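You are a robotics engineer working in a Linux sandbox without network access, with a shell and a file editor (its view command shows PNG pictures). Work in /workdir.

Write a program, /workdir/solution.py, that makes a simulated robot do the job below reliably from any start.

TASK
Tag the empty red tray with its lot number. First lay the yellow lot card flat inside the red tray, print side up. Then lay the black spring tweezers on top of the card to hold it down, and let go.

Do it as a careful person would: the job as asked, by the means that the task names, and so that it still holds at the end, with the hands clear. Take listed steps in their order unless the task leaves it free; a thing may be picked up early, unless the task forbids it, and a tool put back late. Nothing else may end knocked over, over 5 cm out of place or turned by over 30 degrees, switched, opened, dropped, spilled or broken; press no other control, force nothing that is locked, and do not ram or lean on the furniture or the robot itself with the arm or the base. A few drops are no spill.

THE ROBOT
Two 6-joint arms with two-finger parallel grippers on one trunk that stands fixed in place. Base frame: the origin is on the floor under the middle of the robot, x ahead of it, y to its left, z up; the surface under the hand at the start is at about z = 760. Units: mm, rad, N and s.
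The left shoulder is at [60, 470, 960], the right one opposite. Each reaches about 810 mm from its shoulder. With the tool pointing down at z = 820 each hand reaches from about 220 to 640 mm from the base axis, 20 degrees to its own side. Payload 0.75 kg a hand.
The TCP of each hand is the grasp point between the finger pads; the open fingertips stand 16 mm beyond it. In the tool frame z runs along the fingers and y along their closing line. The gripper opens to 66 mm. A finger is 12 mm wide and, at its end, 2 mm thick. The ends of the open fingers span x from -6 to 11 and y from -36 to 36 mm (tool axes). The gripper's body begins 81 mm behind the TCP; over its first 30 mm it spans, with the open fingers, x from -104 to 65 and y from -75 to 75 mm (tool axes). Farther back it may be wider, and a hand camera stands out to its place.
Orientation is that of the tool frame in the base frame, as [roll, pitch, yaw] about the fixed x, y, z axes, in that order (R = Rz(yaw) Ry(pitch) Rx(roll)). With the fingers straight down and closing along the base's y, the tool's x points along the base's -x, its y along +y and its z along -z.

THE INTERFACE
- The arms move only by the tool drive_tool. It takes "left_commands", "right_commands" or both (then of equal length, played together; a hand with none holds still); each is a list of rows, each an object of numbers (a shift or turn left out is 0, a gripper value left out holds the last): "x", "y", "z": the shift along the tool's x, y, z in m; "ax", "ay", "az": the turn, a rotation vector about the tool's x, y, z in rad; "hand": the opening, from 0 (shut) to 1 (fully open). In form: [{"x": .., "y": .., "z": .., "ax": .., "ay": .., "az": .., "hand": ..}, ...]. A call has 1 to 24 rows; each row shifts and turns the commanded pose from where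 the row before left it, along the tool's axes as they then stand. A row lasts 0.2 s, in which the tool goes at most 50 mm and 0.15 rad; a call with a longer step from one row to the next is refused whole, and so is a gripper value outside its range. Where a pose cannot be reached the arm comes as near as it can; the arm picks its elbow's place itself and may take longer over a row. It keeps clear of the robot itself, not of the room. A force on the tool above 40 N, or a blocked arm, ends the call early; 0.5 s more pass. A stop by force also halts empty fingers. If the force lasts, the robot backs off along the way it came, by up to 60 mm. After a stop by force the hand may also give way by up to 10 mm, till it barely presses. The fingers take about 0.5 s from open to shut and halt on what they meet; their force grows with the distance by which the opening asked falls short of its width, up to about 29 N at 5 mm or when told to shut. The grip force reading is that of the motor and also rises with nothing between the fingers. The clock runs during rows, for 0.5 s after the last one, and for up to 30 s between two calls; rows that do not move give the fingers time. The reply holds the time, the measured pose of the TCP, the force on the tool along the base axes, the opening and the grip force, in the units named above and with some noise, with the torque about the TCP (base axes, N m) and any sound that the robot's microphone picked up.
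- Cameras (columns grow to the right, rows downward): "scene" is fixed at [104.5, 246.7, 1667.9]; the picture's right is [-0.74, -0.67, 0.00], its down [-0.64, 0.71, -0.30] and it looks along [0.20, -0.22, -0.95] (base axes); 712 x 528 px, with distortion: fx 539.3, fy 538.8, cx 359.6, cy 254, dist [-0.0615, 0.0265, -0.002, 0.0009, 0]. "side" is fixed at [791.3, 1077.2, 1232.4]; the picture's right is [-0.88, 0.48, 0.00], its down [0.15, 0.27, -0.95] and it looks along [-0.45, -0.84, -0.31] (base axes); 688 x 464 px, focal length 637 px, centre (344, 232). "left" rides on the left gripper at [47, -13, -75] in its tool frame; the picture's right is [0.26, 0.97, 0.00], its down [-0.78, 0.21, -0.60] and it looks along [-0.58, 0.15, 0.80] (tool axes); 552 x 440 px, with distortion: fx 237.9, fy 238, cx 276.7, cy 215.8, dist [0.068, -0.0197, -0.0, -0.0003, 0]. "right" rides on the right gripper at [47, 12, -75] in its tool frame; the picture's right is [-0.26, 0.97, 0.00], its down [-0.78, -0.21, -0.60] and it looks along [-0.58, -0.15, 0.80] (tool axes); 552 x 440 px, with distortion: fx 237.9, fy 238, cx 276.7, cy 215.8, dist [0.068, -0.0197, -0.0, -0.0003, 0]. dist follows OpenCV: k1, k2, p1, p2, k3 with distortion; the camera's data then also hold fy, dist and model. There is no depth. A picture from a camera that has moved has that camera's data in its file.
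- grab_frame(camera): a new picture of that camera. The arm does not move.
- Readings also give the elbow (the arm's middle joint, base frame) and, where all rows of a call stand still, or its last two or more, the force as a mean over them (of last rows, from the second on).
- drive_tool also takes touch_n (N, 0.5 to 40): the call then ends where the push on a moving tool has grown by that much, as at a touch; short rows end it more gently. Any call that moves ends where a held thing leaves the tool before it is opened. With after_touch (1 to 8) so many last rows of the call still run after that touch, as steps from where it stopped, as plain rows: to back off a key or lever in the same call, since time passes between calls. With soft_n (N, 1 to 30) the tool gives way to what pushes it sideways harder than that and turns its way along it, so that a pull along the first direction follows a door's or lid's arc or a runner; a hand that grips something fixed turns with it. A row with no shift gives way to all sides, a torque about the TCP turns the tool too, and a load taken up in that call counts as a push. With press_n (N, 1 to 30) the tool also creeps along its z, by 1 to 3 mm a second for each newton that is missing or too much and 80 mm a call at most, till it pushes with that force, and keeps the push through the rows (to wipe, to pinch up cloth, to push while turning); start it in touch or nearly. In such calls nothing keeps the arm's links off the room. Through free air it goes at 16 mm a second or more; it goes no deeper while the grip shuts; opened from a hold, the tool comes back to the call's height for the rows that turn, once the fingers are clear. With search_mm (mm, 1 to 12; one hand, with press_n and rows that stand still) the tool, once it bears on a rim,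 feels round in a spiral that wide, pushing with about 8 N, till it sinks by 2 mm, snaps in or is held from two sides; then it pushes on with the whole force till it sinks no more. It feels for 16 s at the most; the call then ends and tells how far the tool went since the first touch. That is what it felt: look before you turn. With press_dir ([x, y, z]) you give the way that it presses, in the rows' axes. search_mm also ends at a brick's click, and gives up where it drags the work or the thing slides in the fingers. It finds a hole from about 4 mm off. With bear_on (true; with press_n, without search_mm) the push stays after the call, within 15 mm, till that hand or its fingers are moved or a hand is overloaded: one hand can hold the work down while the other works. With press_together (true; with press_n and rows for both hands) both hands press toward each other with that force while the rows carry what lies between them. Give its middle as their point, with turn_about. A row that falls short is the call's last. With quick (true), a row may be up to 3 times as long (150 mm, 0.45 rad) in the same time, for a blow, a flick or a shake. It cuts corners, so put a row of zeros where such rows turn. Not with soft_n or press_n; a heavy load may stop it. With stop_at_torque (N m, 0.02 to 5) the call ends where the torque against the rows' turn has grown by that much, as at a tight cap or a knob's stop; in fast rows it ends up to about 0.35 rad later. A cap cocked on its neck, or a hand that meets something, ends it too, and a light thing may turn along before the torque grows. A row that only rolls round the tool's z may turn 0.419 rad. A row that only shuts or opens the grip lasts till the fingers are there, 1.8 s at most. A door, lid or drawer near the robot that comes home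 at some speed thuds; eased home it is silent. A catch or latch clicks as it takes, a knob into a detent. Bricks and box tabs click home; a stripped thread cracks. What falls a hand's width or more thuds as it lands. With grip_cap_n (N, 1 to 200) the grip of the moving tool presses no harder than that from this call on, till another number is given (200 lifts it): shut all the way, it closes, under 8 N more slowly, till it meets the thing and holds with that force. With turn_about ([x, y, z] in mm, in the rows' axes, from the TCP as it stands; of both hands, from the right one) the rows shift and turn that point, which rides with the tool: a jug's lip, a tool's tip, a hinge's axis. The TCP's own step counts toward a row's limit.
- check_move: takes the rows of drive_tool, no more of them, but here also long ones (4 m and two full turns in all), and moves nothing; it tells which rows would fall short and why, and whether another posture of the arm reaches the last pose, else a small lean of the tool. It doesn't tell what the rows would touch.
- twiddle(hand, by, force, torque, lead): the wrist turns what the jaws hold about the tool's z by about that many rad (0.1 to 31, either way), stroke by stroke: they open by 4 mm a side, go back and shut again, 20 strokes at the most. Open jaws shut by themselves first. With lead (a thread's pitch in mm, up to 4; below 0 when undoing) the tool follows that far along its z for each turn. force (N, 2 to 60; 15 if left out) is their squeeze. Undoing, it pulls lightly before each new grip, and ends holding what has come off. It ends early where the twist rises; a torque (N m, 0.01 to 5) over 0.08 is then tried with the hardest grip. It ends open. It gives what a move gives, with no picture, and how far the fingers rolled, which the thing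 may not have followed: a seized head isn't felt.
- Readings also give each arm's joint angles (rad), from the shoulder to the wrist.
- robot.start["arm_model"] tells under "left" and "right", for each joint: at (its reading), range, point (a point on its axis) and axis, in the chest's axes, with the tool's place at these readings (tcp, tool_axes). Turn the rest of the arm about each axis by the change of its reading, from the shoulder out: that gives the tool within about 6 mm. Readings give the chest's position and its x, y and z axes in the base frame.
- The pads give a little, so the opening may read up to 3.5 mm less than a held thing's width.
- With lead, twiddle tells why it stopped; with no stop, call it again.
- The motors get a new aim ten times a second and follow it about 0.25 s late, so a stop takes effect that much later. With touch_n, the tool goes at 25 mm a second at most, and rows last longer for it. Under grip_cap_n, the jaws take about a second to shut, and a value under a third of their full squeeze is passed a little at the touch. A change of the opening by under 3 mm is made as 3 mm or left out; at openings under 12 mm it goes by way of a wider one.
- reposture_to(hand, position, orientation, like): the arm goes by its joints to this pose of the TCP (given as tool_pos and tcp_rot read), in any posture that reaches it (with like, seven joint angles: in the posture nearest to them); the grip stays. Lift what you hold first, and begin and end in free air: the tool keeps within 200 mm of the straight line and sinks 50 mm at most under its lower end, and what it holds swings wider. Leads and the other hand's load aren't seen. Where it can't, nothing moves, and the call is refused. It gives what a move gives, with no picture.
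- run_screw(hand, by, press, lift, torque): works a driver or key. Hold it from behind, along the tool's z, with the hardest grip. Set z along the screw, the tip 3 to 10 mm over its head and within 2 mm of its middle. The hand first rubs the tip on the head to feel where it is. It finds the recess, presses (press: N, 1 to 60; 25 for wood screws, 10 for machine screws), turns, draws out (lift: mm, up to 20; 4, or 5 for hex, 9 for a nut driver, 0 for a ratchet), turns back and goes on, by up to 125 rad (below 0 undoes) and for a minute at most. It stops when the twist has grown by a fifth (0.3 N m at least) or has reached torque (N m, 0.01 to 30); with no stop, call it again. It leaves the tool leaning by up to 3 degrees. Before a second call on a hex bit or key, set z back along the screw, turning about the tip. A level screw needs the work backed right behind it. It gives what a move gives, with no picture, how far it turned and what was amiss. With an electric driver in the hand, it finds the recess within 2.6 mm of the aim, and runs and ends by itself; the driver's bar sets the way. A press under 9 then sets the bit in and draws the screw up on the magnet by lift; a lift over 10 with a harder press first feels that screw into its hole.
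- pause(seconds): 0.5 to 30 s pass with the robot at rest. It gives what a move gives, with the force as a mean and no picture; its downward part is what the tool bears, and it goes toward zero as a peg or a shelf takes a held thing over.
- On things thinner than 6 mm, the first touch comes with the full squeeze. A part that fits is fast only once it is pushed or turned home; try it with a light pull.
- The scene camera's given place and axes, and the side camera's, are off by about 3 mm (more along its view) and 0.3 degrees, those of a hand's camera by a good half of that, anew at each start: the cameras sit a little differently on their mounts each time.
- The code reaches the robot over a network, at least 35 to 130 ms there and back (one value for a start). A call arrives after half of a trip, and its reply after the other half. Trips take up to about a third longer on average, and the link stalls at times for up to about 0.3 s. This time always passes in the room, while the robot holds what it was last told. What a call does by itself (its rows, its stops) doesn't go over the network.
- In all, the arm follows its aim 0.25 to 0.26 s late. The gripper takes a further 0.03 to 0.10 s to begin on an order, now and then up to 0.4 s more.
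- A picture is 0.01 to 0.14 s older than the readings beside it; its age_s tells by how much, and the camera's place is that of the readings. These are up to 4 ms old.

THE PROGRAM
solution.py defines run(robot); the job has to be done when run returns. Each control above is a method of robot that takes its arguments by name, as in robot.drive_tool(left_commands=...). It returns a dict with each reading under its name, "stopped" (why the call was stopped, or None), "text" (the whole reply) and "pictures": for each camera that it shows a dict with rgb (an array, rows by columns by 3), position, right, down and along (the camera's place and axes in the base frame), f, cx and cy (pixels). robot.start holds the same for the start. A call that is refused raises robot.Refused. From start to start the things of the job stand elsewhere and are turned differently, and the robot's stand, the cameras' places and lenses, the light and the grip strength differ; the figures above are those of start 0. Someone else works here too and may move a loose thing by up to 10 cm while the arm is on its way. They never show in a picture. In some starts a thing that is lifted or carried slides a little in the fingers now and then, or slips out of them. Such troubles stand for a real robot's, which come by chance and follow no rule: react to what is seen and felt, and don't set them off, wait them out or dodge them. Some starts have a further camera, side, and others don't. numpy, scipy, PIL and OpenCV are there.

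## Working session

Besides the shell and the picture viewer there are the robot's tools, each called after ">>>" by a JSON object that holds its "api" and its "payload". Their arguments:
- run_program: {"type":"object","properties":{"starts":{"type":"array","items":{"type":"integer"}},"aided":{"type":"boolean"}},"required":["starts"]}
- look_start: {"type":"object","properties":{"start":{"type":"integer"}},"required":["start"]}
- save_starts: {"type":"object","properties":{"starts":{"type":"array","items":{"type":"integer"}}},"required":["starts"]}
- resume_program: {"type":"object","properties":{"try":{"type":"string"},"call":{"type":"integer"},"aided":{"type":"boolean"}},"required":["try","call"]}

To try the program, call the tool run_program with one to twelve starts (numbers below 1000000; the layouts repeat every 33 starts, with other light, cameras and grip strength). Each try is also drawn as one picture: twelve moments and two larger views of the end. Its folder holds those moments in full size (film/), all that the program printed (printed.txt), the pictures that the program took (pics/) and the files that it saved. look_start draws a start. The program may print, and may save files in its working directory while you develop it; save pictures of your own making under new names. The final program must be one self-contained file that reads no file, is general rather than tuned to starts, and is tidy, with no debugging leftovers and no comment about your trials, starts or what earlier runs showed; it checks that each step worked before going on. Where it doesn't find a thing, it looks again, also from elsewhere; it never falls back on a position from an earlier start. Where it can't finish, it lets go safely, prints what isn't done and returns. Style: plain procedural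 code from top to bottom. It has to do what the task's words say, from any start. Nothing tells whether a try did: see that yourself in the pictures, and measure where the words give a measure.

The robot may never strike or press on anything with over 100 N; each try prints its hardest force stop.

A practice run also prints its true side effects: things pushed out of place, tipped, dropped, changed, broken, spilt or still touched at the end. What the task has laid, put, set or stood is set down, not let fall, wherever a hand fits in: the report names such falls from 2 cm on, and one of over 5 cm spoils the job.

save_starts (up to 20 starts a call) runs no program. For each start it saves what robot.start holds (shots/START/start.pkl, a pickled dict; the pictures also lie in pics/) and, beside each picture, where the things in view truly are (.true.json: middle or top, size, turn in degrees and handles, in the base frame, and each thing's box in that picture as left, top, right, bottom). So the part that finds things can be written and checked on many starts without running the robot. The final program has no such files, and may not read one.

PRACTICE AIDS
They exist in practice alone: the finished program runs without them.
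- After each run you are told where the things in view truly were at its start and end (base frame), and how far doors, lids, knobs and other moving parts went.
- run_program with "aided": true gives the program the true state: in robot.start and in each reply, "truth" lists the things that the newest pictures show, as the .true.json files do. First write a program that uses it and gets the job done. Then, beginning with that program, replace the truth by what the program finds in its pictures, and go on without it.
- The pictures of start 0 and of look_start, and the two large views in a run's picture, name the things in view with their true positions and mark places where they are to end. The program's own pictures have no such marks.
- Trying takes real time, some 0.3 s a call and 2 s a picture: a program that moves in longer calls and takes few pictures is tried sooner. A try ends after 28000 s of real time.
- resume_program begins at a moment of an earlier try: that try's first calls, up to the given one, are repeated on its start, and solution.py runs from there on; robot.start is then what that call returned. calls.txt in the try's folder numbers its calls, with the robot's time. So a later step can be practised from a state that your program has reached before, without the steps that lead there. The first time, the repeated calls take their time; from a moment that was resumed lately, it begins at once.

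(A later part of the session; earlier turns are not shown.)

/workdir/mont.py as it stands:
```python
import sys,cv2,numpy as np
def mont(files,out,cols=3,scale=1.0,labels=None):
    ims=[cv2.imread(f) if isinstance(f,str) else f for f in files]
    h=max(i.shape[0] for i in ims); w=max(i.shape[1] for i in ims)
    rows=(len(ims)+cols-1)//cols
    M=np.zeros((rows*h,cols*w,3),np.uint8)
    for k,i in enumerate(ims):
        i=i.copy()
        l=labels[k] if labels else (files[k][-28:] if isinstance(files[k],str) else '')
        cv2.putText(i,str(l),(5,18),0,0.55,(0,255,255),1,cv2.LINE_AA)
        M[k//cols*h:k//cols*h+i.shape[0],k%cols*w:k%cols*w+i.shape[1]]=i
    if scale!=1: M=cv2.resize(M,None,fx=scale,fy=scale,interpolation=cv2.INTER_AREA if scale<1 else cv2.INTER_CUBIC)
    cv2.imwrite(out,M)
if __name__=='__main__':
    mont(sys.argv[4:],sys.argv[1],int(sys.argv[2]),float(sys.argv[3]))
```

View /workdir/v/a.png

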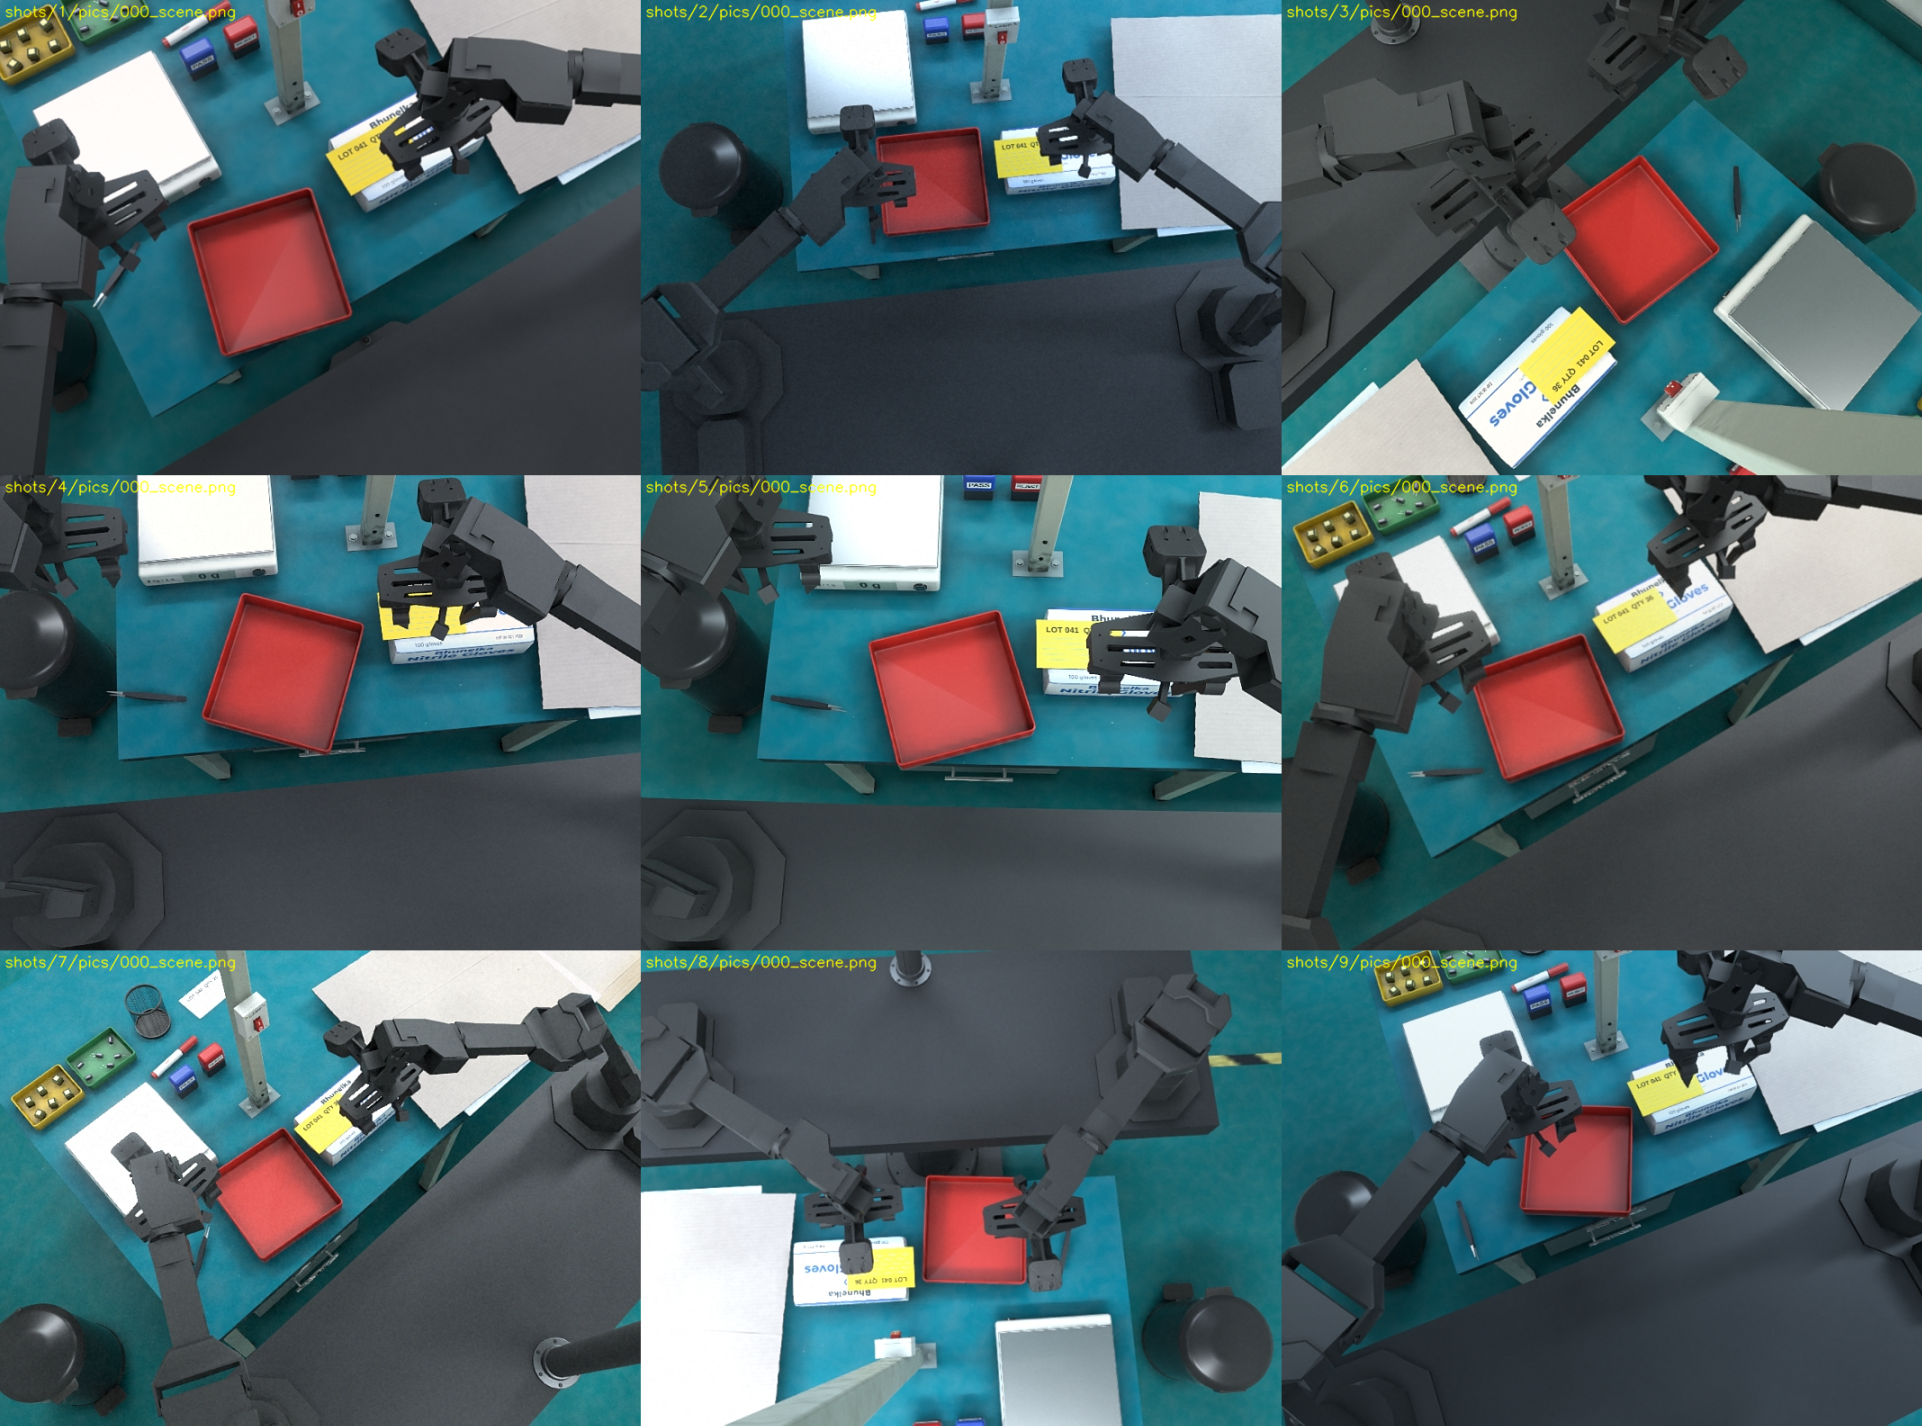

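View /workdir/v/b.png

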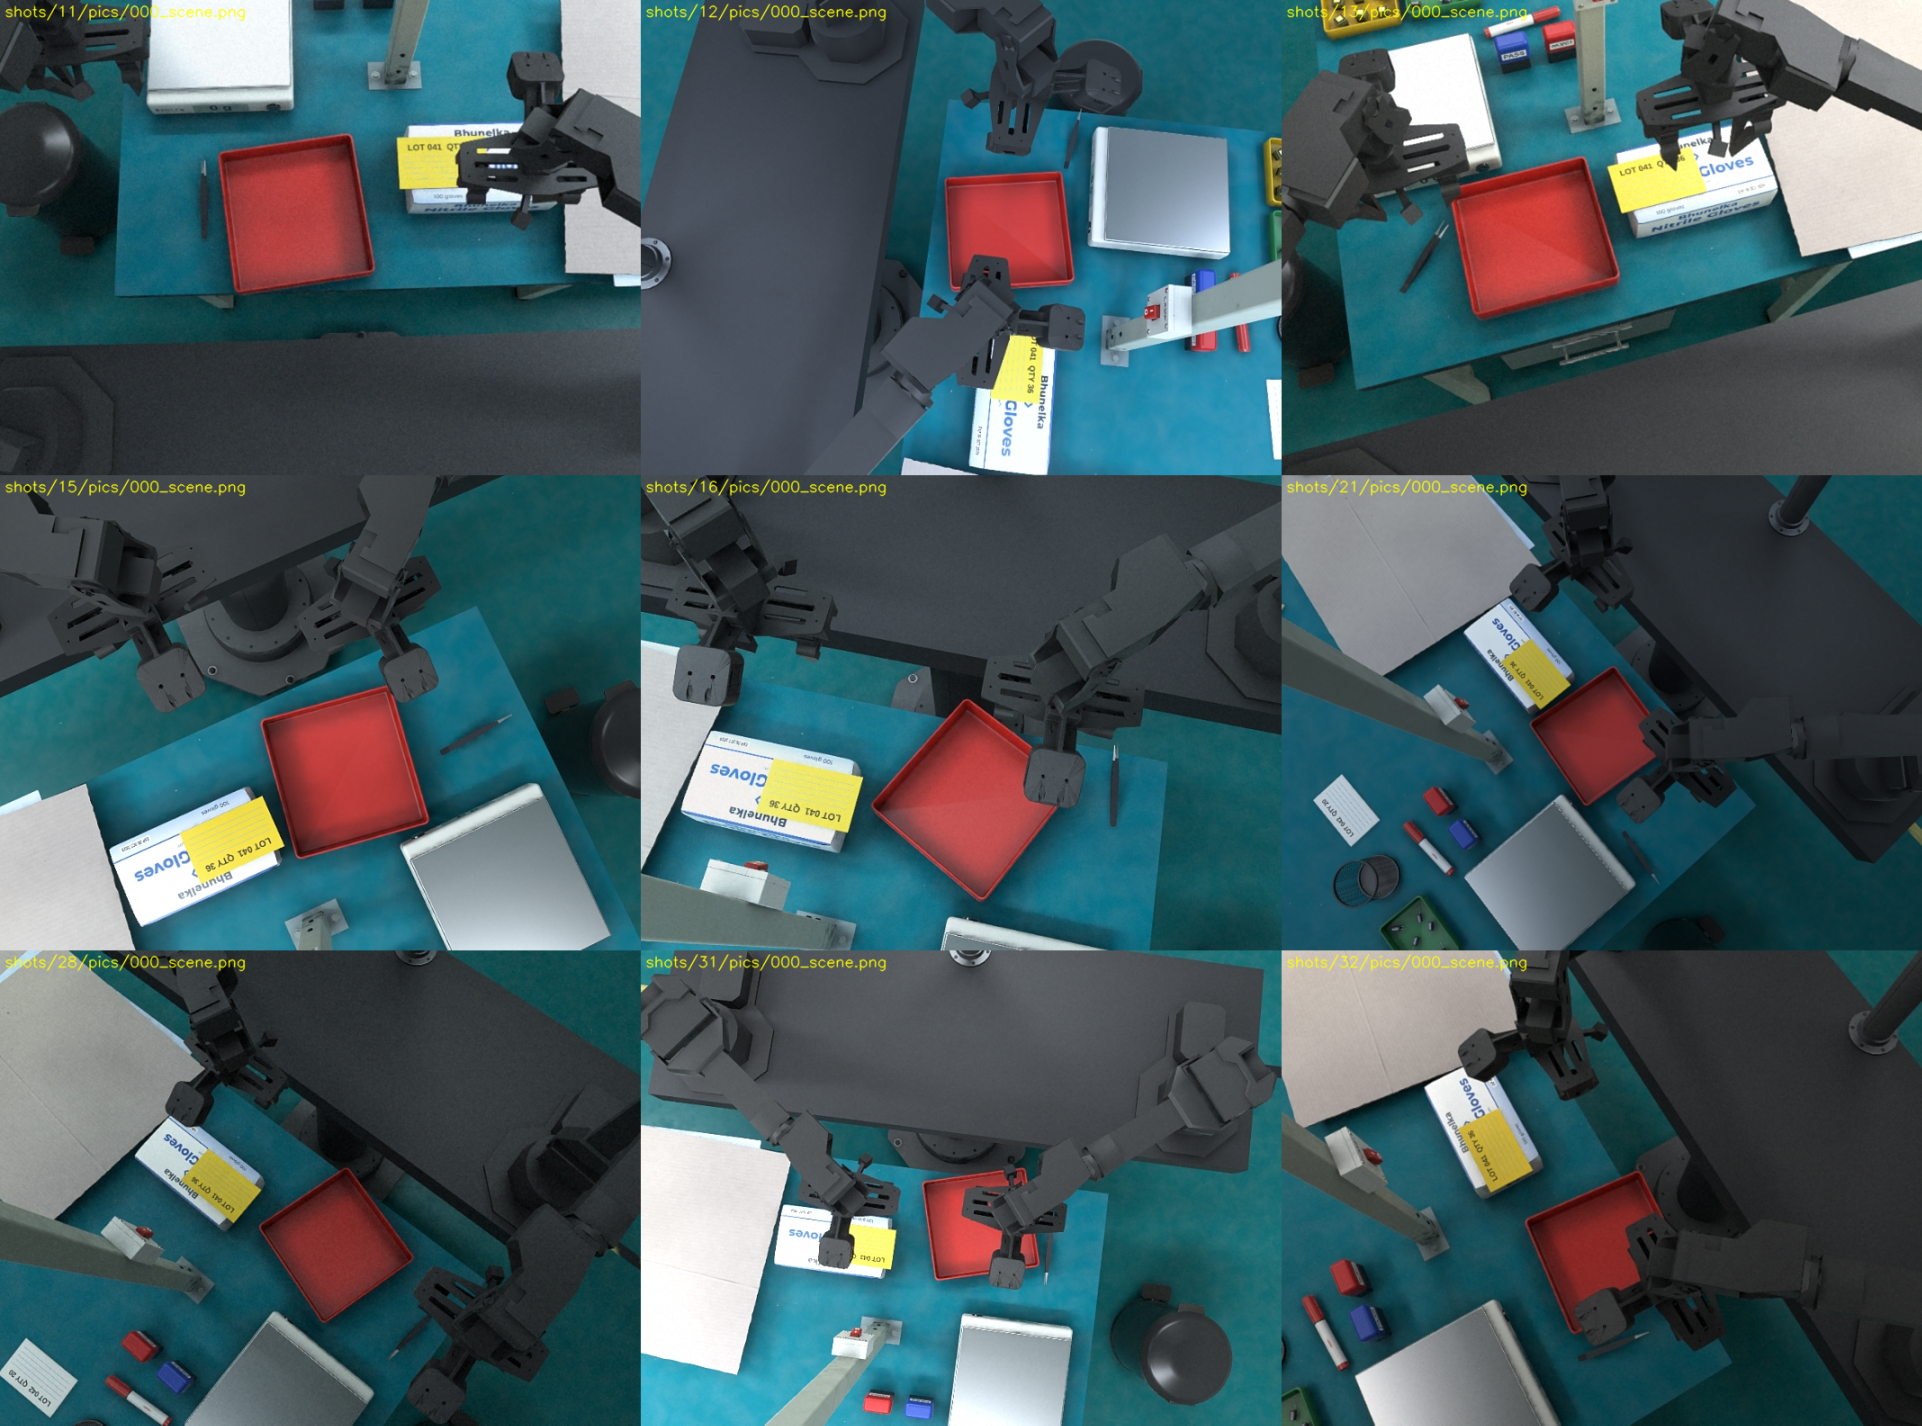

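```bash
cd /workdir; python3 mont.py v/a.png 3 0.9 $(for s in 1 2 3 4 5 6; do echo shots/$s/pics/000_side.png; done)
python3 mont.py v/b.png 3 1 $(for s in 1 2 7 ; do echo shots/$s/pics/000_left.png; done) $(for s in 1 2 7 ; do echo shots/$s/pics/000_right.png; done)
python3 - <<'E'
import pickle
for s in range(0,40,3):
    d=pickle.load(open(f'shots/{s}/start.pkl','rb'))
    p=d['pictures']
    print(s,p['side']['position'],p['side']['f'],p['left']['f'],p['left']['cx'],p['left']['cy'],p['left']['dist'],p['left']['rgb'].shape,d['left_width'],d['left_tcp_rot'])
E
```

```text
0 [ 791.3 1077.2 1232.4] 637.4 237.9 276.7 215.8 [ 0.068  -0.0197 -0.     -0.0003  0.    ] (440, 552, 3) 65.9 [3.137, -0.009, 3.14]
3 [ 462.1  726.1 1125.7] 586.1 237.9 276.7 215.8 [ 0.068  -0.0197 -0.     -0.0003  0.    ] (440, 552, 3) 66.0 [3.131, -0.007, 3.14]
6 [ 869.6  552.6 1208.8] 637.4 237.9 276.7 215.8 [ 0.068  -0.0197 -0.     -0.0003  0.    ] (440, 552, 3) 66.1 [3.135, -0.007, 3.14]
9 [ 781.7  605.  1053.3] 637.4 237.9 276.7 215.8 [ 0.068  -0.0197 -0.     -0.0003  0.    ] (440, 552, 3) 65.9 [3.131, -0.007, 3.141]
12 [ 334.1  866.6 1245.8] 570.3 237.9 276.7 215.8 [ 0.068  -0.0197 -0.     -0.0003  0.    ] (440, 552, 3) 65.9 [3.133, -0.009, 3.142]
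15 [1030.2  411.5 1203.3] 625.0 237.9 276.7 215.8 [ 0.068  -0.0197 -0.     -0.0003  0.    ] (440, 552, 3) 65.9 [3.129, -0.009, 3.14]
18 [ 941.   507.9 1176.9] 637.4 237.9 276.7 215.8 [ 0.068  -0.0197 -0.     -0.0003  0.    ] (440, 552, 3) 66.0 [3.133, -0.007, -3.142]
21 [ 191.6 -642.1 1115.5] 637.4 237.9 276.7 215.8 [ 0.068  -0.0197 -0.     -0.0003  0.    ] (440, 552, 3) 65.9 [3.134, -0.009, 3.14]
24 [ 152.1 1199.7 1236.4] 637.4 237.9 276.7 215.8 [ 0.068  -0.0197 -0.     -0.0003  0.    ] (440, 552, 3) 66.0 [3.137, -0.011, 3.142]
27 [ 785.8  634.  1083.2] 637.4 237.9 276.7 215.8 [ 0.068  -0.0197 -0.     -0.0003  0.    ] (440, 552, 3) 66.0 [3.133, -0.005, 3.14]
30 [ 183.1  837.1 1064.5] 618.0 237.9 276.7 215.8 [ 0.068  -0.0197 -0.     -0.0003  0.    ] (440, 552, 3) 66.0 [3.133, -0.009, 3.142]
33 [ 150.4  813.9 1230.7] 559.6 237.9 276.7 215.8 [ 0.068  -0.0197 -0.     -0.0003  0.    ] (440, 552, 3) 66.0 [3.137, -0.01, 3.14]
36 [ 989.6  301.3 1055.4] 637.4 237.9 276.7 215.8 [ 0.068  -0.0197 -0.     -0.0003  0.    ] (440, 552, 3) 66.0 [3.131, -0.007, 3.14]
39 [ 324.8  844.7 1177.8] 576.2 237.9 276.7 215.8 [ 0.068  -0.0197 -0.     -0.0003  0.    ] (440, 552, 3) 66.0 [3.136, -0.008, 3.14]
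```

View /workdir/v/a.png

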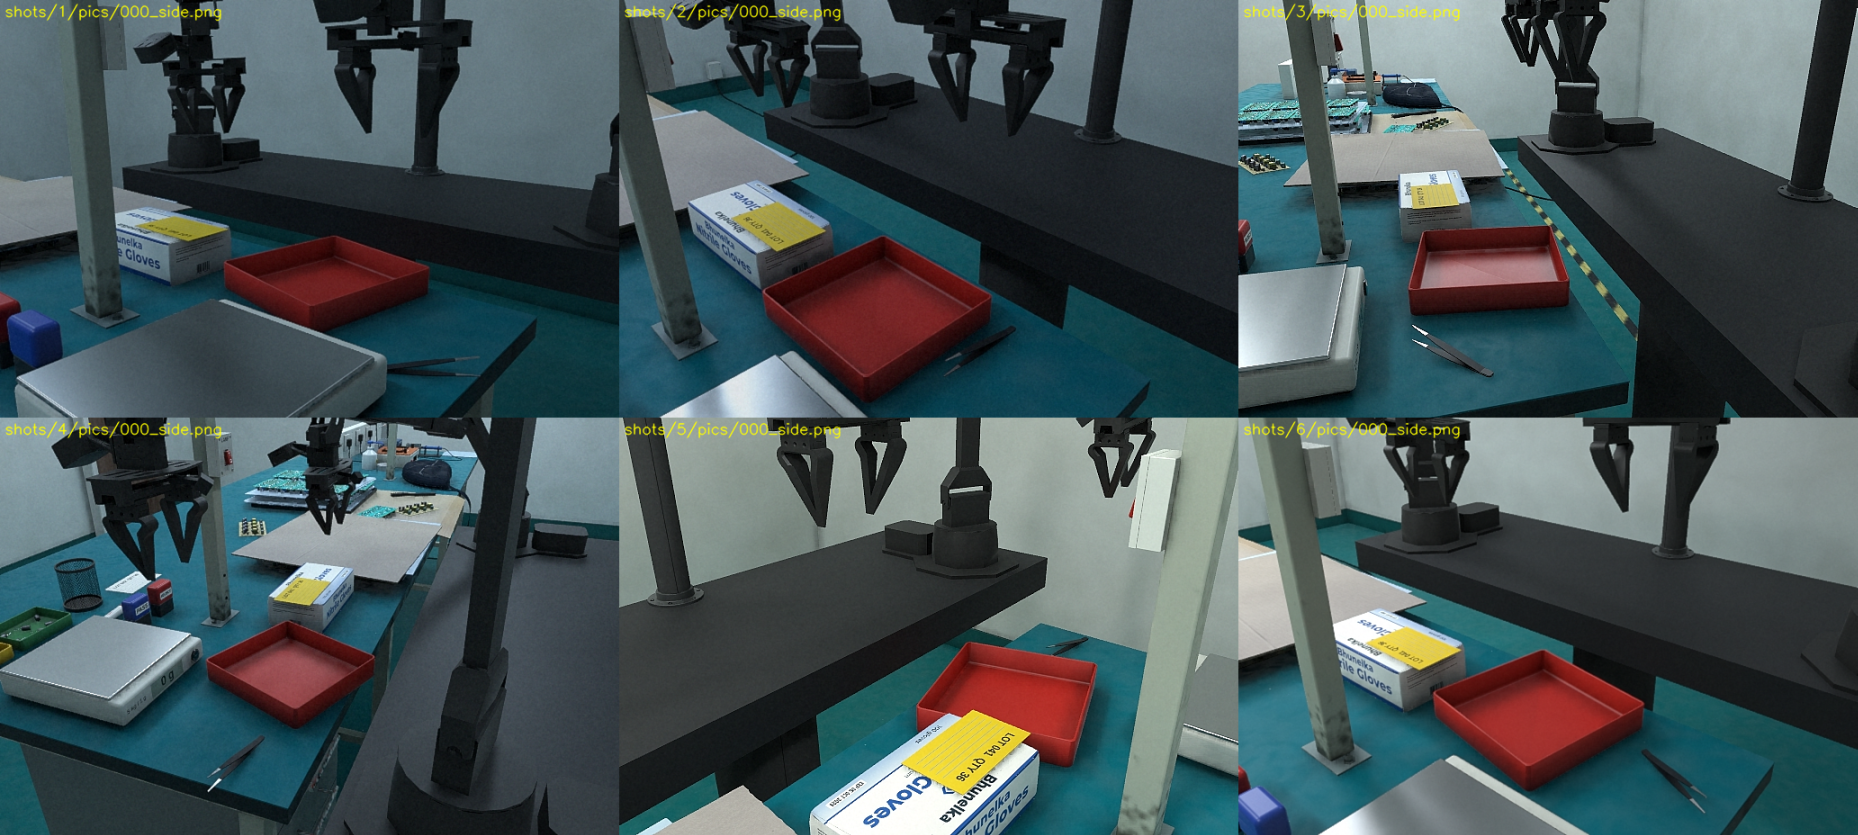

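View /workdir/v/b.png

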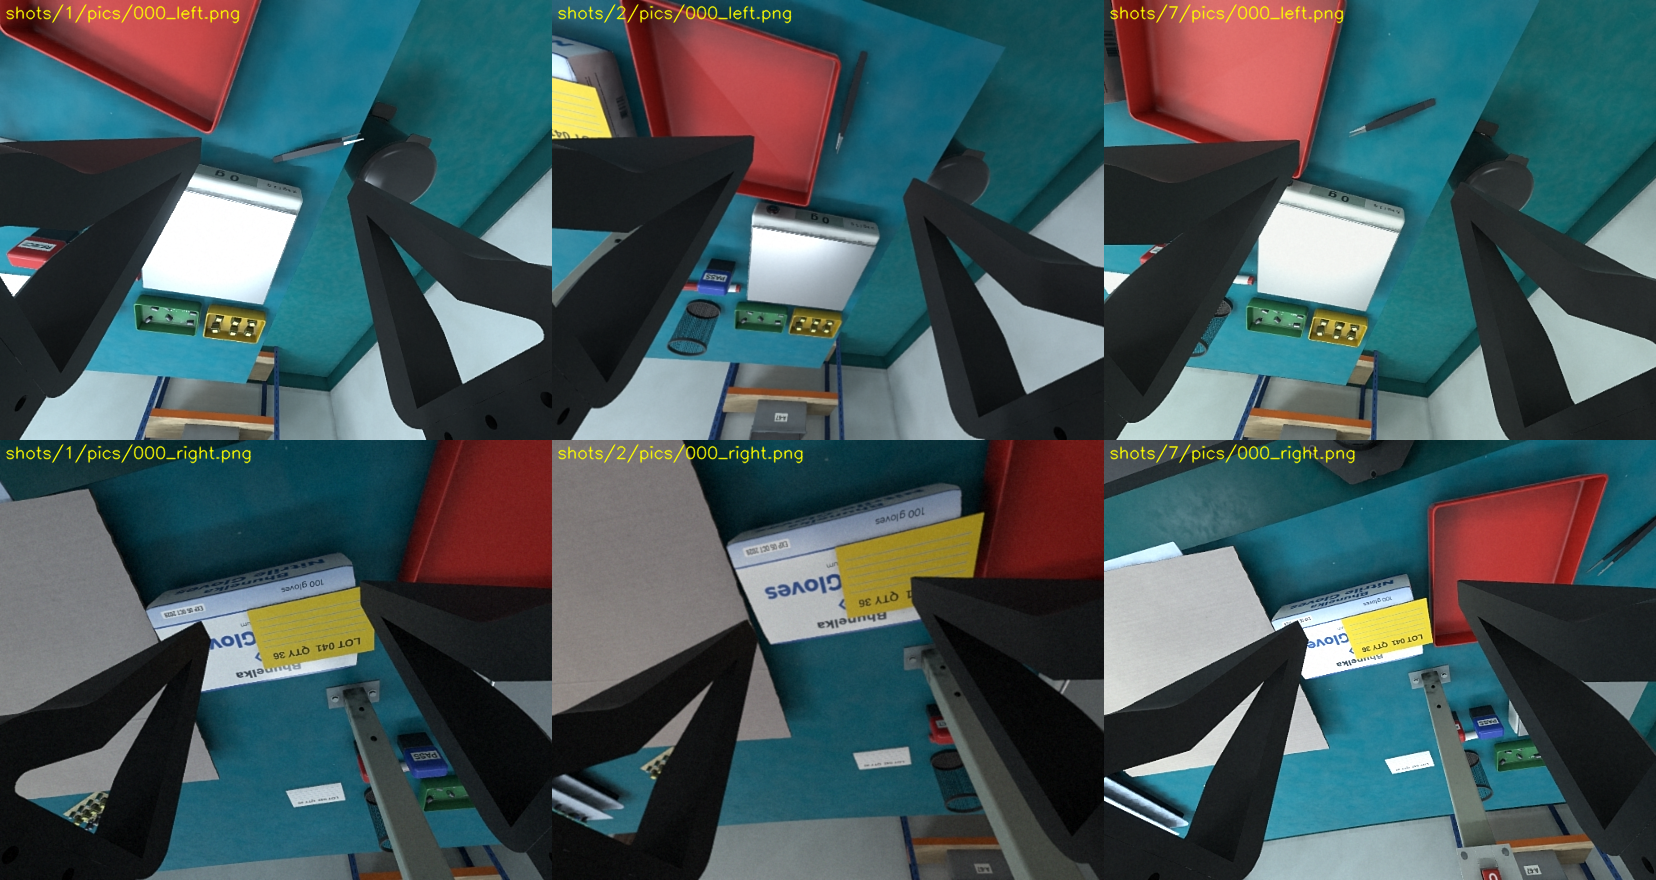

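```bash
cd /workdir; cat > base.py <<'E'
import numpy as np, cv2, pickle, time
from scipy.spatial.transform import Rotation as Rot
np.set_printoptions(precision=2,suppress=True,linewidth=160)
DOWN=np.array([[-1.,0,0],[0,1,0],[0,0,-1]])
def Rz(a): return Rot.from_euler('z',a).as_matrix()
def Rx(a): return Rot.from_euler('x',a).as_matrix()
def pose(r,h): return np.array(r[h+'_tool_pos'],float),Rot.from_euler('xyz',r[h+'_tcp_rot']).as_matrix()
def rows_to(p0,R0,p1,R1,step=30.,turn=0.12,hand=None):
    rv=Rot.from_matrix(R0.T@R1).as_rotvec()
    n=max(1,int(np.ceil(max(np.linalg.norm(p1-p0)/step,np.linalg.norm(rv)/turn))))
    rows=[];R=R0
    for i in range(n):
        d=R.T@(p1-p0)/n/1000
        row=dict(x=float(d[0]),y=float(d[1]),z=float(d[2]),ax=float(rv[0]/n),ay=float(rv[1]/n),az=float(rv[2]/n))
        if hand is not None: row['hand']=hand
        rows.append(row); R=R@Rot.from_rotvec(rv/n).as_matrix()
    return rows
def tilted(az,th):
    # fingers point toward azimuth az, th below the horizontal; tool y is the lower side
    z=np.array([np.cos(az)*np.cos(th),np.sin(az)*np.cos(th),-np.sin(th)])
    y=np.array([-np.cos(az)*np.sin(th),-np.sin(az)*np.sin(th),-np.cos(th)])
    return np.column_stack([np.cross(y,z),y,z])
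E
cat base.py > solution.py; cat >> solution.py <<'E'
def run(robot):
    log=[]
    r=robot.start
    cmd={h:pose(r,h) for h in ('left','right')}
    def show(r,h,tag):
        p,R=pose(r,h)
        print(tag,r['clock'],'cmd',cmd[h][0],'d',p-cmd[h][0],'rot',np.degrees(Rot.from_matrix(R@cmd[h][1].T).as_rotvec()),'F',r[h+'_wrist_force'],r[h+'_width'],r['stopped'],list(r['pictures']),r[h+'_joint angles'])
    def go(h,p,R,hand=None,tag='',**k):
        p=np.array(p,float)
        rows=rows_to(*cmd[h],p,R,hand=hand)
        for i in range(0,len(rows),24):
            r=robot.drive_tool(**{h+'_commands':rows[i:i+24]},**k)
        cmd[h]=(p,R); show(r,h,tag); return r
    def snap(*cams):
        for c in cams:
            r=robot.grab_frame(camera=c); log.append(r)
    r=go('right',[300,-350,1050],DOWN); print(r['text'])
    go('left',[350,420,1050],DOWN)
    for i in range(3): go('left',[350,420,1050],DOWN,tag='still')
    snap('scene','left')
    print(log[-1]['text'])
    print(robot.check_move(left_commands=[dict(z=0.1),dict(z=0.6)]))
    go('left',[380,130,1000],DOWN); snap('left')
    go('left',[380,130,900],DOWN); snap('left')
    go('left',[380,130,900],DOWN,hand=0); snap('left','side')
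    R=tilted(-np.pi/2,np.radians(45))
    go('left',[420,80,930],R,hand=1); snap('left','side','scene')
    go('left',[420,30,890],R,hand=1); snap('left','side')
    go('left',[420,10,860],R,hand=0.4); snap('left','side','scene')
    for d in ([0,0,2],[0,0,2],[0,0,2],[0,0,-2],[0,0,-2],[0,0,-2],[2,0,0],[2,0,0],[2,0,0],[0,2,0],[0,2,0],[0,2,0]):
        go('left',cmd['left'][0]+d,R,tag='small')
    snap('left')
    go('left',[420,80,930],R,hand=1)
    pickle.dump(log,open('log.pkl','wb'))
E
```

```text
(no output)
```

>>> {"api": "run_program", "payload": {"starts": [1], "aided": true}}

```text
start 1: the program ran to its end; ended at 29 s after 40 calls; force stops 0; side effects: none; picture: runs/003_start1/film.png
truly, at the start (base frame, mm): lot 041 route card middle [420.0, -83.0, 827.0], turned -90.0 degrees; red reject tray top [353.0, 142.0, 764.0], turned 167.0 degrees; tweezers middle [469.0, 349.0, 761.0], turned 122.0 degrees; box of nitrile gloves middle [420.0, -143.0, 793.0], turned -90.0 degrees; bench lamp switch middle [542.0, -30.0, 1090.0], turned to 12.0 degrees (shut -12.0, open 12.0); tweezer leg middle [471.0, 347.0, 770.0], turned to 10.6 degrees (shut 11.0, open 0.0); tare key middle [528.0, 160.0, 786.0], slid to -0.0 (shut 0.0, open 2.0); red reject tray middle [353.0, 142.0, 780.0], turned 167.0 degrees; bench scale middle [650.0, 240.0, 786.0], turned -90.0 degrees; circuit board panel middle [365.0, -385.0, 769.0], turned 179.0 degrees; circuit board panel middle [540.0, -385.0, 769.0], turned 180.0 degrees; pass stamp middle [720.0, 70.0, 795.0], turned -90.0 degrees; reject stamp middle [720.0, -10.0, 795.0], turned -90.0 degrees
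truly, at the end (base frame, mm): lot 041 route card middle [420.0, -83.0, 827.0], turned -90.0 degrees; red reject tray top [353.0, 142.0, 764.0], turned 167.0 degrees; tweezers middle [469.0, 349.0, 761.0], turned 122.0 degrees; red reject tray middle [353.0, 142.0, 780.0], turned 167.0 degrees; bench lamp switch middle [542.0, -30.0, 1090.0], turned to 12.0 degrees (shut -12.0, open 12.0); box of nitrile gloves middle [420.0, -143.0, 793.0], turned -90.0 degrees; circuit board panel middle [365.0, -385.0, 769.0], turned 179.0 degrees; bench scale middle [650.0, 240.0, 786.0], turned -90.0 degrees; tweezer leg middle [471.0, 347.0, 770.0], turned to 10.6 degrees (shut 11.0, open 0.0); pass stamp middle [720.0, 70.0, 795.0], turned -90.0 degrees; reject stamp middle [720.0, -10.0, 795.0], turned -90.0 degrees; cardboard cover sheet middle [466.0, -521.0, 803.0], turned -90.0 degrees; plastic separator sheet middle [429.0, -551.0, 800.0], turned -90.0 degrees; plastic separator sheet middle [448.0, -556.0, 779.0], turned -90.0 degrees; circuit board panel middle [540.0, -385.0, 769.0], turned 180.0 degrees; marker pen middle [800.0, 40.0, 769.0], turned -84.0 degrees
truly, parts that move: bench lamp switch turns from -12 (shut) to 12 (open) degrees: 12 at the start, 12 to 12 on the way, 12 at the end; tweezer leg turns from 11 (shut) to 0 (open) degrees: 10.6 at the start, 10.6 to 10.6 on the way, 10.6 at the end; tare key slides from 0 (shut) to 2 (open) mm: -0 at the start, -0 to -0 on the way, -0 at the end
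 0.447, 0.0, 1.457, -0.01, 1.225, 0.817]
 14.6 cmd [420.  80. 930.] d [ 0.  -0.5 -4.6] rot [ 0.96 -0.23 -0.49] F [9.4, -5.7, 1.3] 65.9 None [] [0.609, 0.415, 0.0, 1.648, 0.908, 0.813, 0.038]
 16.2 cmd [420.  30. 890.] d [0.9 5.5 2.2] rot [ 0.5  -0.52 -0.32] F [-11.1, 11.2, 3.1] 65.9 None [] [0.686, 0.545, 0.0, 1.553, 0.942, 0.731, 0.045]
 17.4 cmd [420.  10. 860.] d [0.9 4.6 0.4] rot [ 0.62 -0.23  0.21] F [-11.9, 11.5, 4.2] 25.9 None [] [0.721, 0.639, 0.0, 1.504, 0.983, 0.681, 0.026]
small 18.6 cmd [420.  10. 862.] d [ 0.6  3.7 -1.9] rot [ 0.5  -0.17  0.21] F [-10.6, 9.1, 1.9] 25.9 None [] [0.721, 0.641, 0.0, 1.503, 0.984, 0.679, 0.026]
small 19.4 cmd [420.  10. 864.] d [ 0.8  4.  -4.1] rot [ 0.68 -0.17  0.32] F [-10.3, 9.4, 0.5] 25.9 None [] [0.721, 0.641, 0.0, 1.503, 0.979, 0.679, 0.033]
small 20.2 cmd [420.  10. 866.] d [ 1.   3.9 -5.9] rot [0.79 0.   0.44] F [-9.5, 9.1, -0.6] 25.9 None [] [0.723, 0.641, 0.0, 1.499, 0.972, 0.681, 0.044]
small 21.0 cmd [420.  10. 864.] d [ 1.1  3.7 -3.7] rot [ 0.79 -0.11  0.44] F [-8.5, 7.7, 1.2] 25.9 None [] [0.723, 0.641, 0.0, 1.499, 0.972, 0.681, 0.044]
small 21.8 cmd [420.  10. 862.] d [ 1.3  3.4 -1.2] rot [ 0.73 -0.11  0.44] F [-9.1, 8.3, 2.6] 25.9 None [] [0.723, 0.641, 0.0, 1.497, 0.974, 0.681, 0.04]
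small 22.6 cmd [420.  10. 860.] d [1.2 2.3 1.4] rot [ 0.51 -0.29  0.21] F [-3.9, 4.0, 2.8] 25.9 None [] [0.723, 0.641, 0.0, 1.497, 0.979, 0.679, 0.033]
small 23.4 cmd [422.  10. 860.] d [-0.7  2.2  1.6] rot [ 0.51 -0.29  0.21] F [-11.0, 10.5, 2.7] 25.9 None [] [0.723, 0.641, 0.0, 1.497, 0.981, 0.679, 0.031]
small 24.2 cmd [424.  10. 860.] d [-0.7  1.1  2.1] rot [ 0.28 -0.57  0.21] F [-14.9, 11.6, 2.0] 25.9 None [] [0.723, 0.646, 0.0, 1.487, 0.977, 0.681, 0.033]
small 25.0 cmd [426.  10. 860.] d [0.1 1.2 1.2] rot [ 0.39 -0.63  0.21] F [-14.9, 11.0, 1.9] 25.9 None [] [0.719, 0.653, 0.0, 1.475, 0.974, 0.686, 0.035]
small 25.8 cmd [426.  12. 860.] d [ 0.5 -0.5  1.3] rot [ 0.28 -0.52  0.09] F [-8.5, 5.4, 2.1] 25.9 None [] [0.717, 0.653, 0.0, 1.475, 0.974, 0.688, 0.035]
small 26.6 cmd [426.  14. 860.] d [ 1.8 -1.1  1.5] rot [ 0.22 -0.69  0.09] F [4.7, -5.3, 1.6] 25.9 None [] [0.714, 0.653, 0.0, 1.477, 0.979, 0.688, 0.024]
small 27.4 cmd [426.  16. 860.] d [ 2.3 -0.8 -0.4] rot [ 0.33 -0.57  0.09] F [5.1, -6.0, 1.1] 25.9 None [] [0.709, 0.653, 0.0, 1.482, 0.983, 0.689, 0.017]
 29.0 cmd [420.  80. 930.] d [  2.3   0.4 -11.9] rot [0.73 0.46 0.09] F [13.1, -9.8, -4.7] 65.9 None [] [0.602, 0.431, 0.0, 1.651, 0.929, 0.808, 0.023]
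```

```bash
cd /workdir; ls runs/003_start1 runs/003_start1/pics; head -60 runs/003_start1/printed.txt | cut -c1-600; python3 mont.py v/a.png 3 0.85 $(ls runs/003_start1/pics/*.png | tail -14 | head -12)
```

```text
runs/003_start1:
calls.txt
film
film.png
log.pkl
pics
printed.txt
solution.py

runs/003_start1/pics:
000_left.json
000_left.png
000_right.json
000_right.png
000_scene.json
000_scene.png
000_side.json
000_side.png
007_scene.json
007_scene.png
008_left.json
008_left.png
011_left.json
011_left.png
013_left.json
013_left.png
016_left.json
016_left.png
017_side.json
017_side.png
019_left.json
019_left.png
020_side.json
020_side.png
021_scene.json
021_scene.png
023_left.json
023_left.png
024_side.json
024_side.png
026_left.json
026_left.png
027_side.json
027_side.png
028_scene.json
028_scene.png
042_left.json
042_left.png
 2.4 cmd [ 300. -350. 1050.] d [ 5.8  1.3 -0.8] rot [ 0.32  0.17 -0.09] F [11.5, 6.4, 4.7] 65.9 None [] [0.454, -0.278, 0.0, 1.902, 0.007, 1.52, 0.454]
clock: 2.4
left_tool_pos: [417.7, 279.2, 1008.5]
left_tcp_rot: [3.138, -0.009, 3.14]
left_wrist_force: [-4.6, 2.4, -4.1]
left_torque: [-0.11, -0.29, 0.01]
left_width: 65.9
left_gripper_force: 0.2
left_joint angles: [0.489, 0.171, 0.0, 1.525, 0.002, 1.456, 0.487]
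left_elbow: [156.9, 418.0, 1246.1]
right_tool_pos: [305.8, -348.7, 1049.2]
right_tcp_rot: [3.136, -0.003, 3.14]
right_wrist_force: [11.5, 6.4, 4.7]
right_torque: [0.09, -0.41, -0.01]
right_width: 65.9
right_gripper_force: 0.1
right_joint angles: [0.454, -0.278, 0.0, 1.902, 0.007, 1.52, 0.454]
right_elbow: [38.2, -481.0, 1265.0]
right joints allow a turn about the tool's z of: [2.618, -3.491]
chest position: [-0.1, -0.1, 959.9]
chest axes: [[1.0, 0.0, 0.0], [0.0, 1.0, 0.0], [0.0, 0.0, 1.0]]
 4.2 cmd [ 350.  420. 1050.] d [ 2.6 -3.5 -4.1] rot [-0.09 -0.    0.09] F [13.6, -2.8, 3.5] 65.9 None [] [0.18, -0.202, 0.0, 1.84, 0.002, 1.503, 0.18]
still 5.0 cmd [ 350.  420. 1050.] d [ 1.7 -3.1 -4.1] rot [-0.09 -0.    0.09] F [13.1, -3.0, 3.6] 65.9 None [] [0.178, -0.204, 0.0, 1.843, 0.002, 1.504, 0.18]
still 5.8 cmd [ 350.  420. 1050.] d [ 1.5 -2.2 -4.1] rot [-0.09  0.11  0.09] F [10.9, -2.4, 2.2] 65.9 None [] [0.176, -0.204, 0.0, 1.843, 0.002, 1.506, 0.178]
still 6.6 cmd [ 350.  420. 1050.] d [ 1.4 -2.2 -4.2] rot [-0.09  0.11  0.09] F [11.2, -2.3, 2.3] 65.9 None [] [0.176, -0.204, 0.0, 1.843, 0.002, 1.506, 0.178]
taken
{'stopped': None, 'text': "left hand would fall short: row 2 (row 2: the arm can't take that pose from this posture; short by 193.0 mm and 0.0 rad; no clear posture reaches the last pose from here)", 'left hand would fall short': "row 2 (row 2: the arm can't take that pose from this posture; short by 193.0 mm and 0.0 rad; no clear posture reaches the last pose from here)", 'truth': [{'name': 'lot 041 route card', 'centre': [420.0, -83.0, 827.0], 'size': [127.0, 76.0, 2.0], 'yaw': -90.0, 'tilt': 0, 'foot_top_z': [826.0, 828.0]}, {'name': 'red reject tray', 'top': [353.0, 142.0, 764.0], 'size': 
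 9.6 cmd [ 380.  130. 1000.] d [0.9 2.2 4.1] rot [ 0.09 -0.52  0.02] F [-12.2, 13.7, -6.1] 65.9 None [] [0.815, 0.375, 0.0, 1.241, -0.007, 1.52, 0.813]
 11.1 cmd [380. 130. 900.] d [ 2.5 -0.7  8.4] rot [-0.21 -0.92 -0.09] F [2.0, -3.0, 6.0] 65.9 None [] [0.817, 0.445, 0.0, 1.457, -0.009, 1.229, 0.817]
 12.4 cmd [380. 130. 900.] d [ 2.6 -0.6  6.8] rot [-0.09 -0.92 -0.09] F [1.4, -1.4, 5.8] 0.0 None [] [0.817, 0.447, 0.0, 1.457, -0.01, 1.225, 0.817]
 14.6 cmd [420.  80. 930.] d [ 0.  -0.5 -4.6] rot [ 0.96 -0.23 -0.49] F [9.4, -5.7, 1.3] 65.9 None [] [0.609, 0.415, 0.0, 1.648, 0.908, 0.813, 0.038]
 16.2 cmd [420.  30. 890.] d [0.9 5.5 2.2] rot [ 0.5  -0.52 -0.32] F [-11.1, 11.2, 3.1] 65.9 None [] [0.686, 0.545, 0.0, 1.553, 0.942, 0.731, 0.045]
 17.4 cmd [420.  10. 860.] d [0.9 4.6 0.4] rot [ 0.62 -0.23  0.21] F [-11.9, 11.5, 4.2] 25.9 None [] [0.721, 0.639, 0.0, 1.504, 0.983, 0.681, 0.026]
small 18.6 cmd [420.  10. 862.] d [ 0.6  3.7 -1.9] rot [ 0.5  -0.17  0.21] F [-10.6, 9.1, 1.9] 25.9 None [] [0.721, 0.641, 0.0, 1.503, 0.984, 0.679, 0.026]
small 19.4 cmd [420.  10. 864.] d [ 0.8  4.  -4.1] rot [ 0.68 -0.17  0.32] F [-10.3, 9.4, 0.5] 25.9 None [] [0.721, 0.641, 0.0, 1.503, 0.979, 0.679, 0.033]
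small 20.2 cmd [420.  10. 866.] d [ 1.   3.9 -5.9] rot [0.79 0.   0.44] F [-9.5, 9.1, -0.6] 25.9 None [] [0.723, 0.641, 0.0, 1.499, 0.972, 0.681, 0.044]
small 21.0 cmd [420.  10. 864.] d [ 1.1  3.7 -3.7] rot [ 0.79 -0.11  0.44] F [-8.5, 7.7, 1.2] 25.9 None [] [0.723, 0.641, 0.0, 1.499, 0.972, 0.681, 0.044]
small 21.8 cmd [420.  10. 862.] d [ 1.3  3.4 -1.2] rot [ 0.73 -0.11  0.44] F [-9.1, 8.3, 2.6] 25.9 None [] [0.723, 0.641, 0.0, 1.497, 0.974, 0.681, 0.04]
small 22.6 cmd [420.  10. 860.] d [1.2 2.3 1.4] rot [ 0.51 -0.29  0.21] F [-3.9, 4.0, 2.8] 25.9 None [] [0.723, 0.641, 0.0, 1.497, 0.979, 0.679, 0.033]
small 23.4 cmd [422.  10. 860.] d [-0.7  2.2  1.6] rot [ 0.51 -0.29  0.21] F [-11.0, 10.5, 2.7] 25.9 None [] [0.723, 0.641, 0.0, 1.497, 0.981, 0.679, 0.031]
small 24.2 cmd [424.  10. 860.] d [-0.7  1.1  2.1] rot [ 0.28 -0.57  0.21] F [-14.9, 11.6, 2.0] 25.9 None [] [0.723, 0.646, 0.0, 1.487, 0.977, 0.681, 0.033]
small 25.0 cmd [426.  10. 860.] d [0.1 1.2 1.2] rot [ 0.39 -0.63  0.21] F [-14.9, 11.0, 1.9] 25.9 None [] [0.719, 0.653, 0.0, 1.475, 0.974, 0.686, 0.035]
small 25.8 cmd [426.  12. 860.] d [ 0.5 -0.5  1.3] rot [ 0.28 -0.52  0.09] F [-8.5, 5.4, 2.1] 25.9 None [] [0.717, 0.653, 0.0, 1.475, 0.974, 0.688, 0.035]
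small 26.6 cmd [426.  14. 860.] d [ 1.8 -1.1  1.5] rot [ 0.22 -0.69  0.09] F [4.7, -5.3, 1.6] 25.9 None [] [0.714, 0.653, 0.0, 1.477, 0.979, 0.688, 0.024]
small 27.4 cmd [426.  16. 860.] d [ 2.3 -0.8 -0.4] rot [ 0.33 -0.57  0.09] F [5.1, -6.0, 1.1] 25.9 None [] [0.709, 0.653, 0.0, 1.482, 0.983, 0.689, 0.017]
 29.0 cmd [420.  80. 930.] d [  2.3   0.4 -11.9] rot [0.73 0.46 0.09] F [13.1, -9.8, -4.7] 65.9 None [] [0.602, 0.431, 0.0, 1.651, 0.929, 0.808, 0.023]
```

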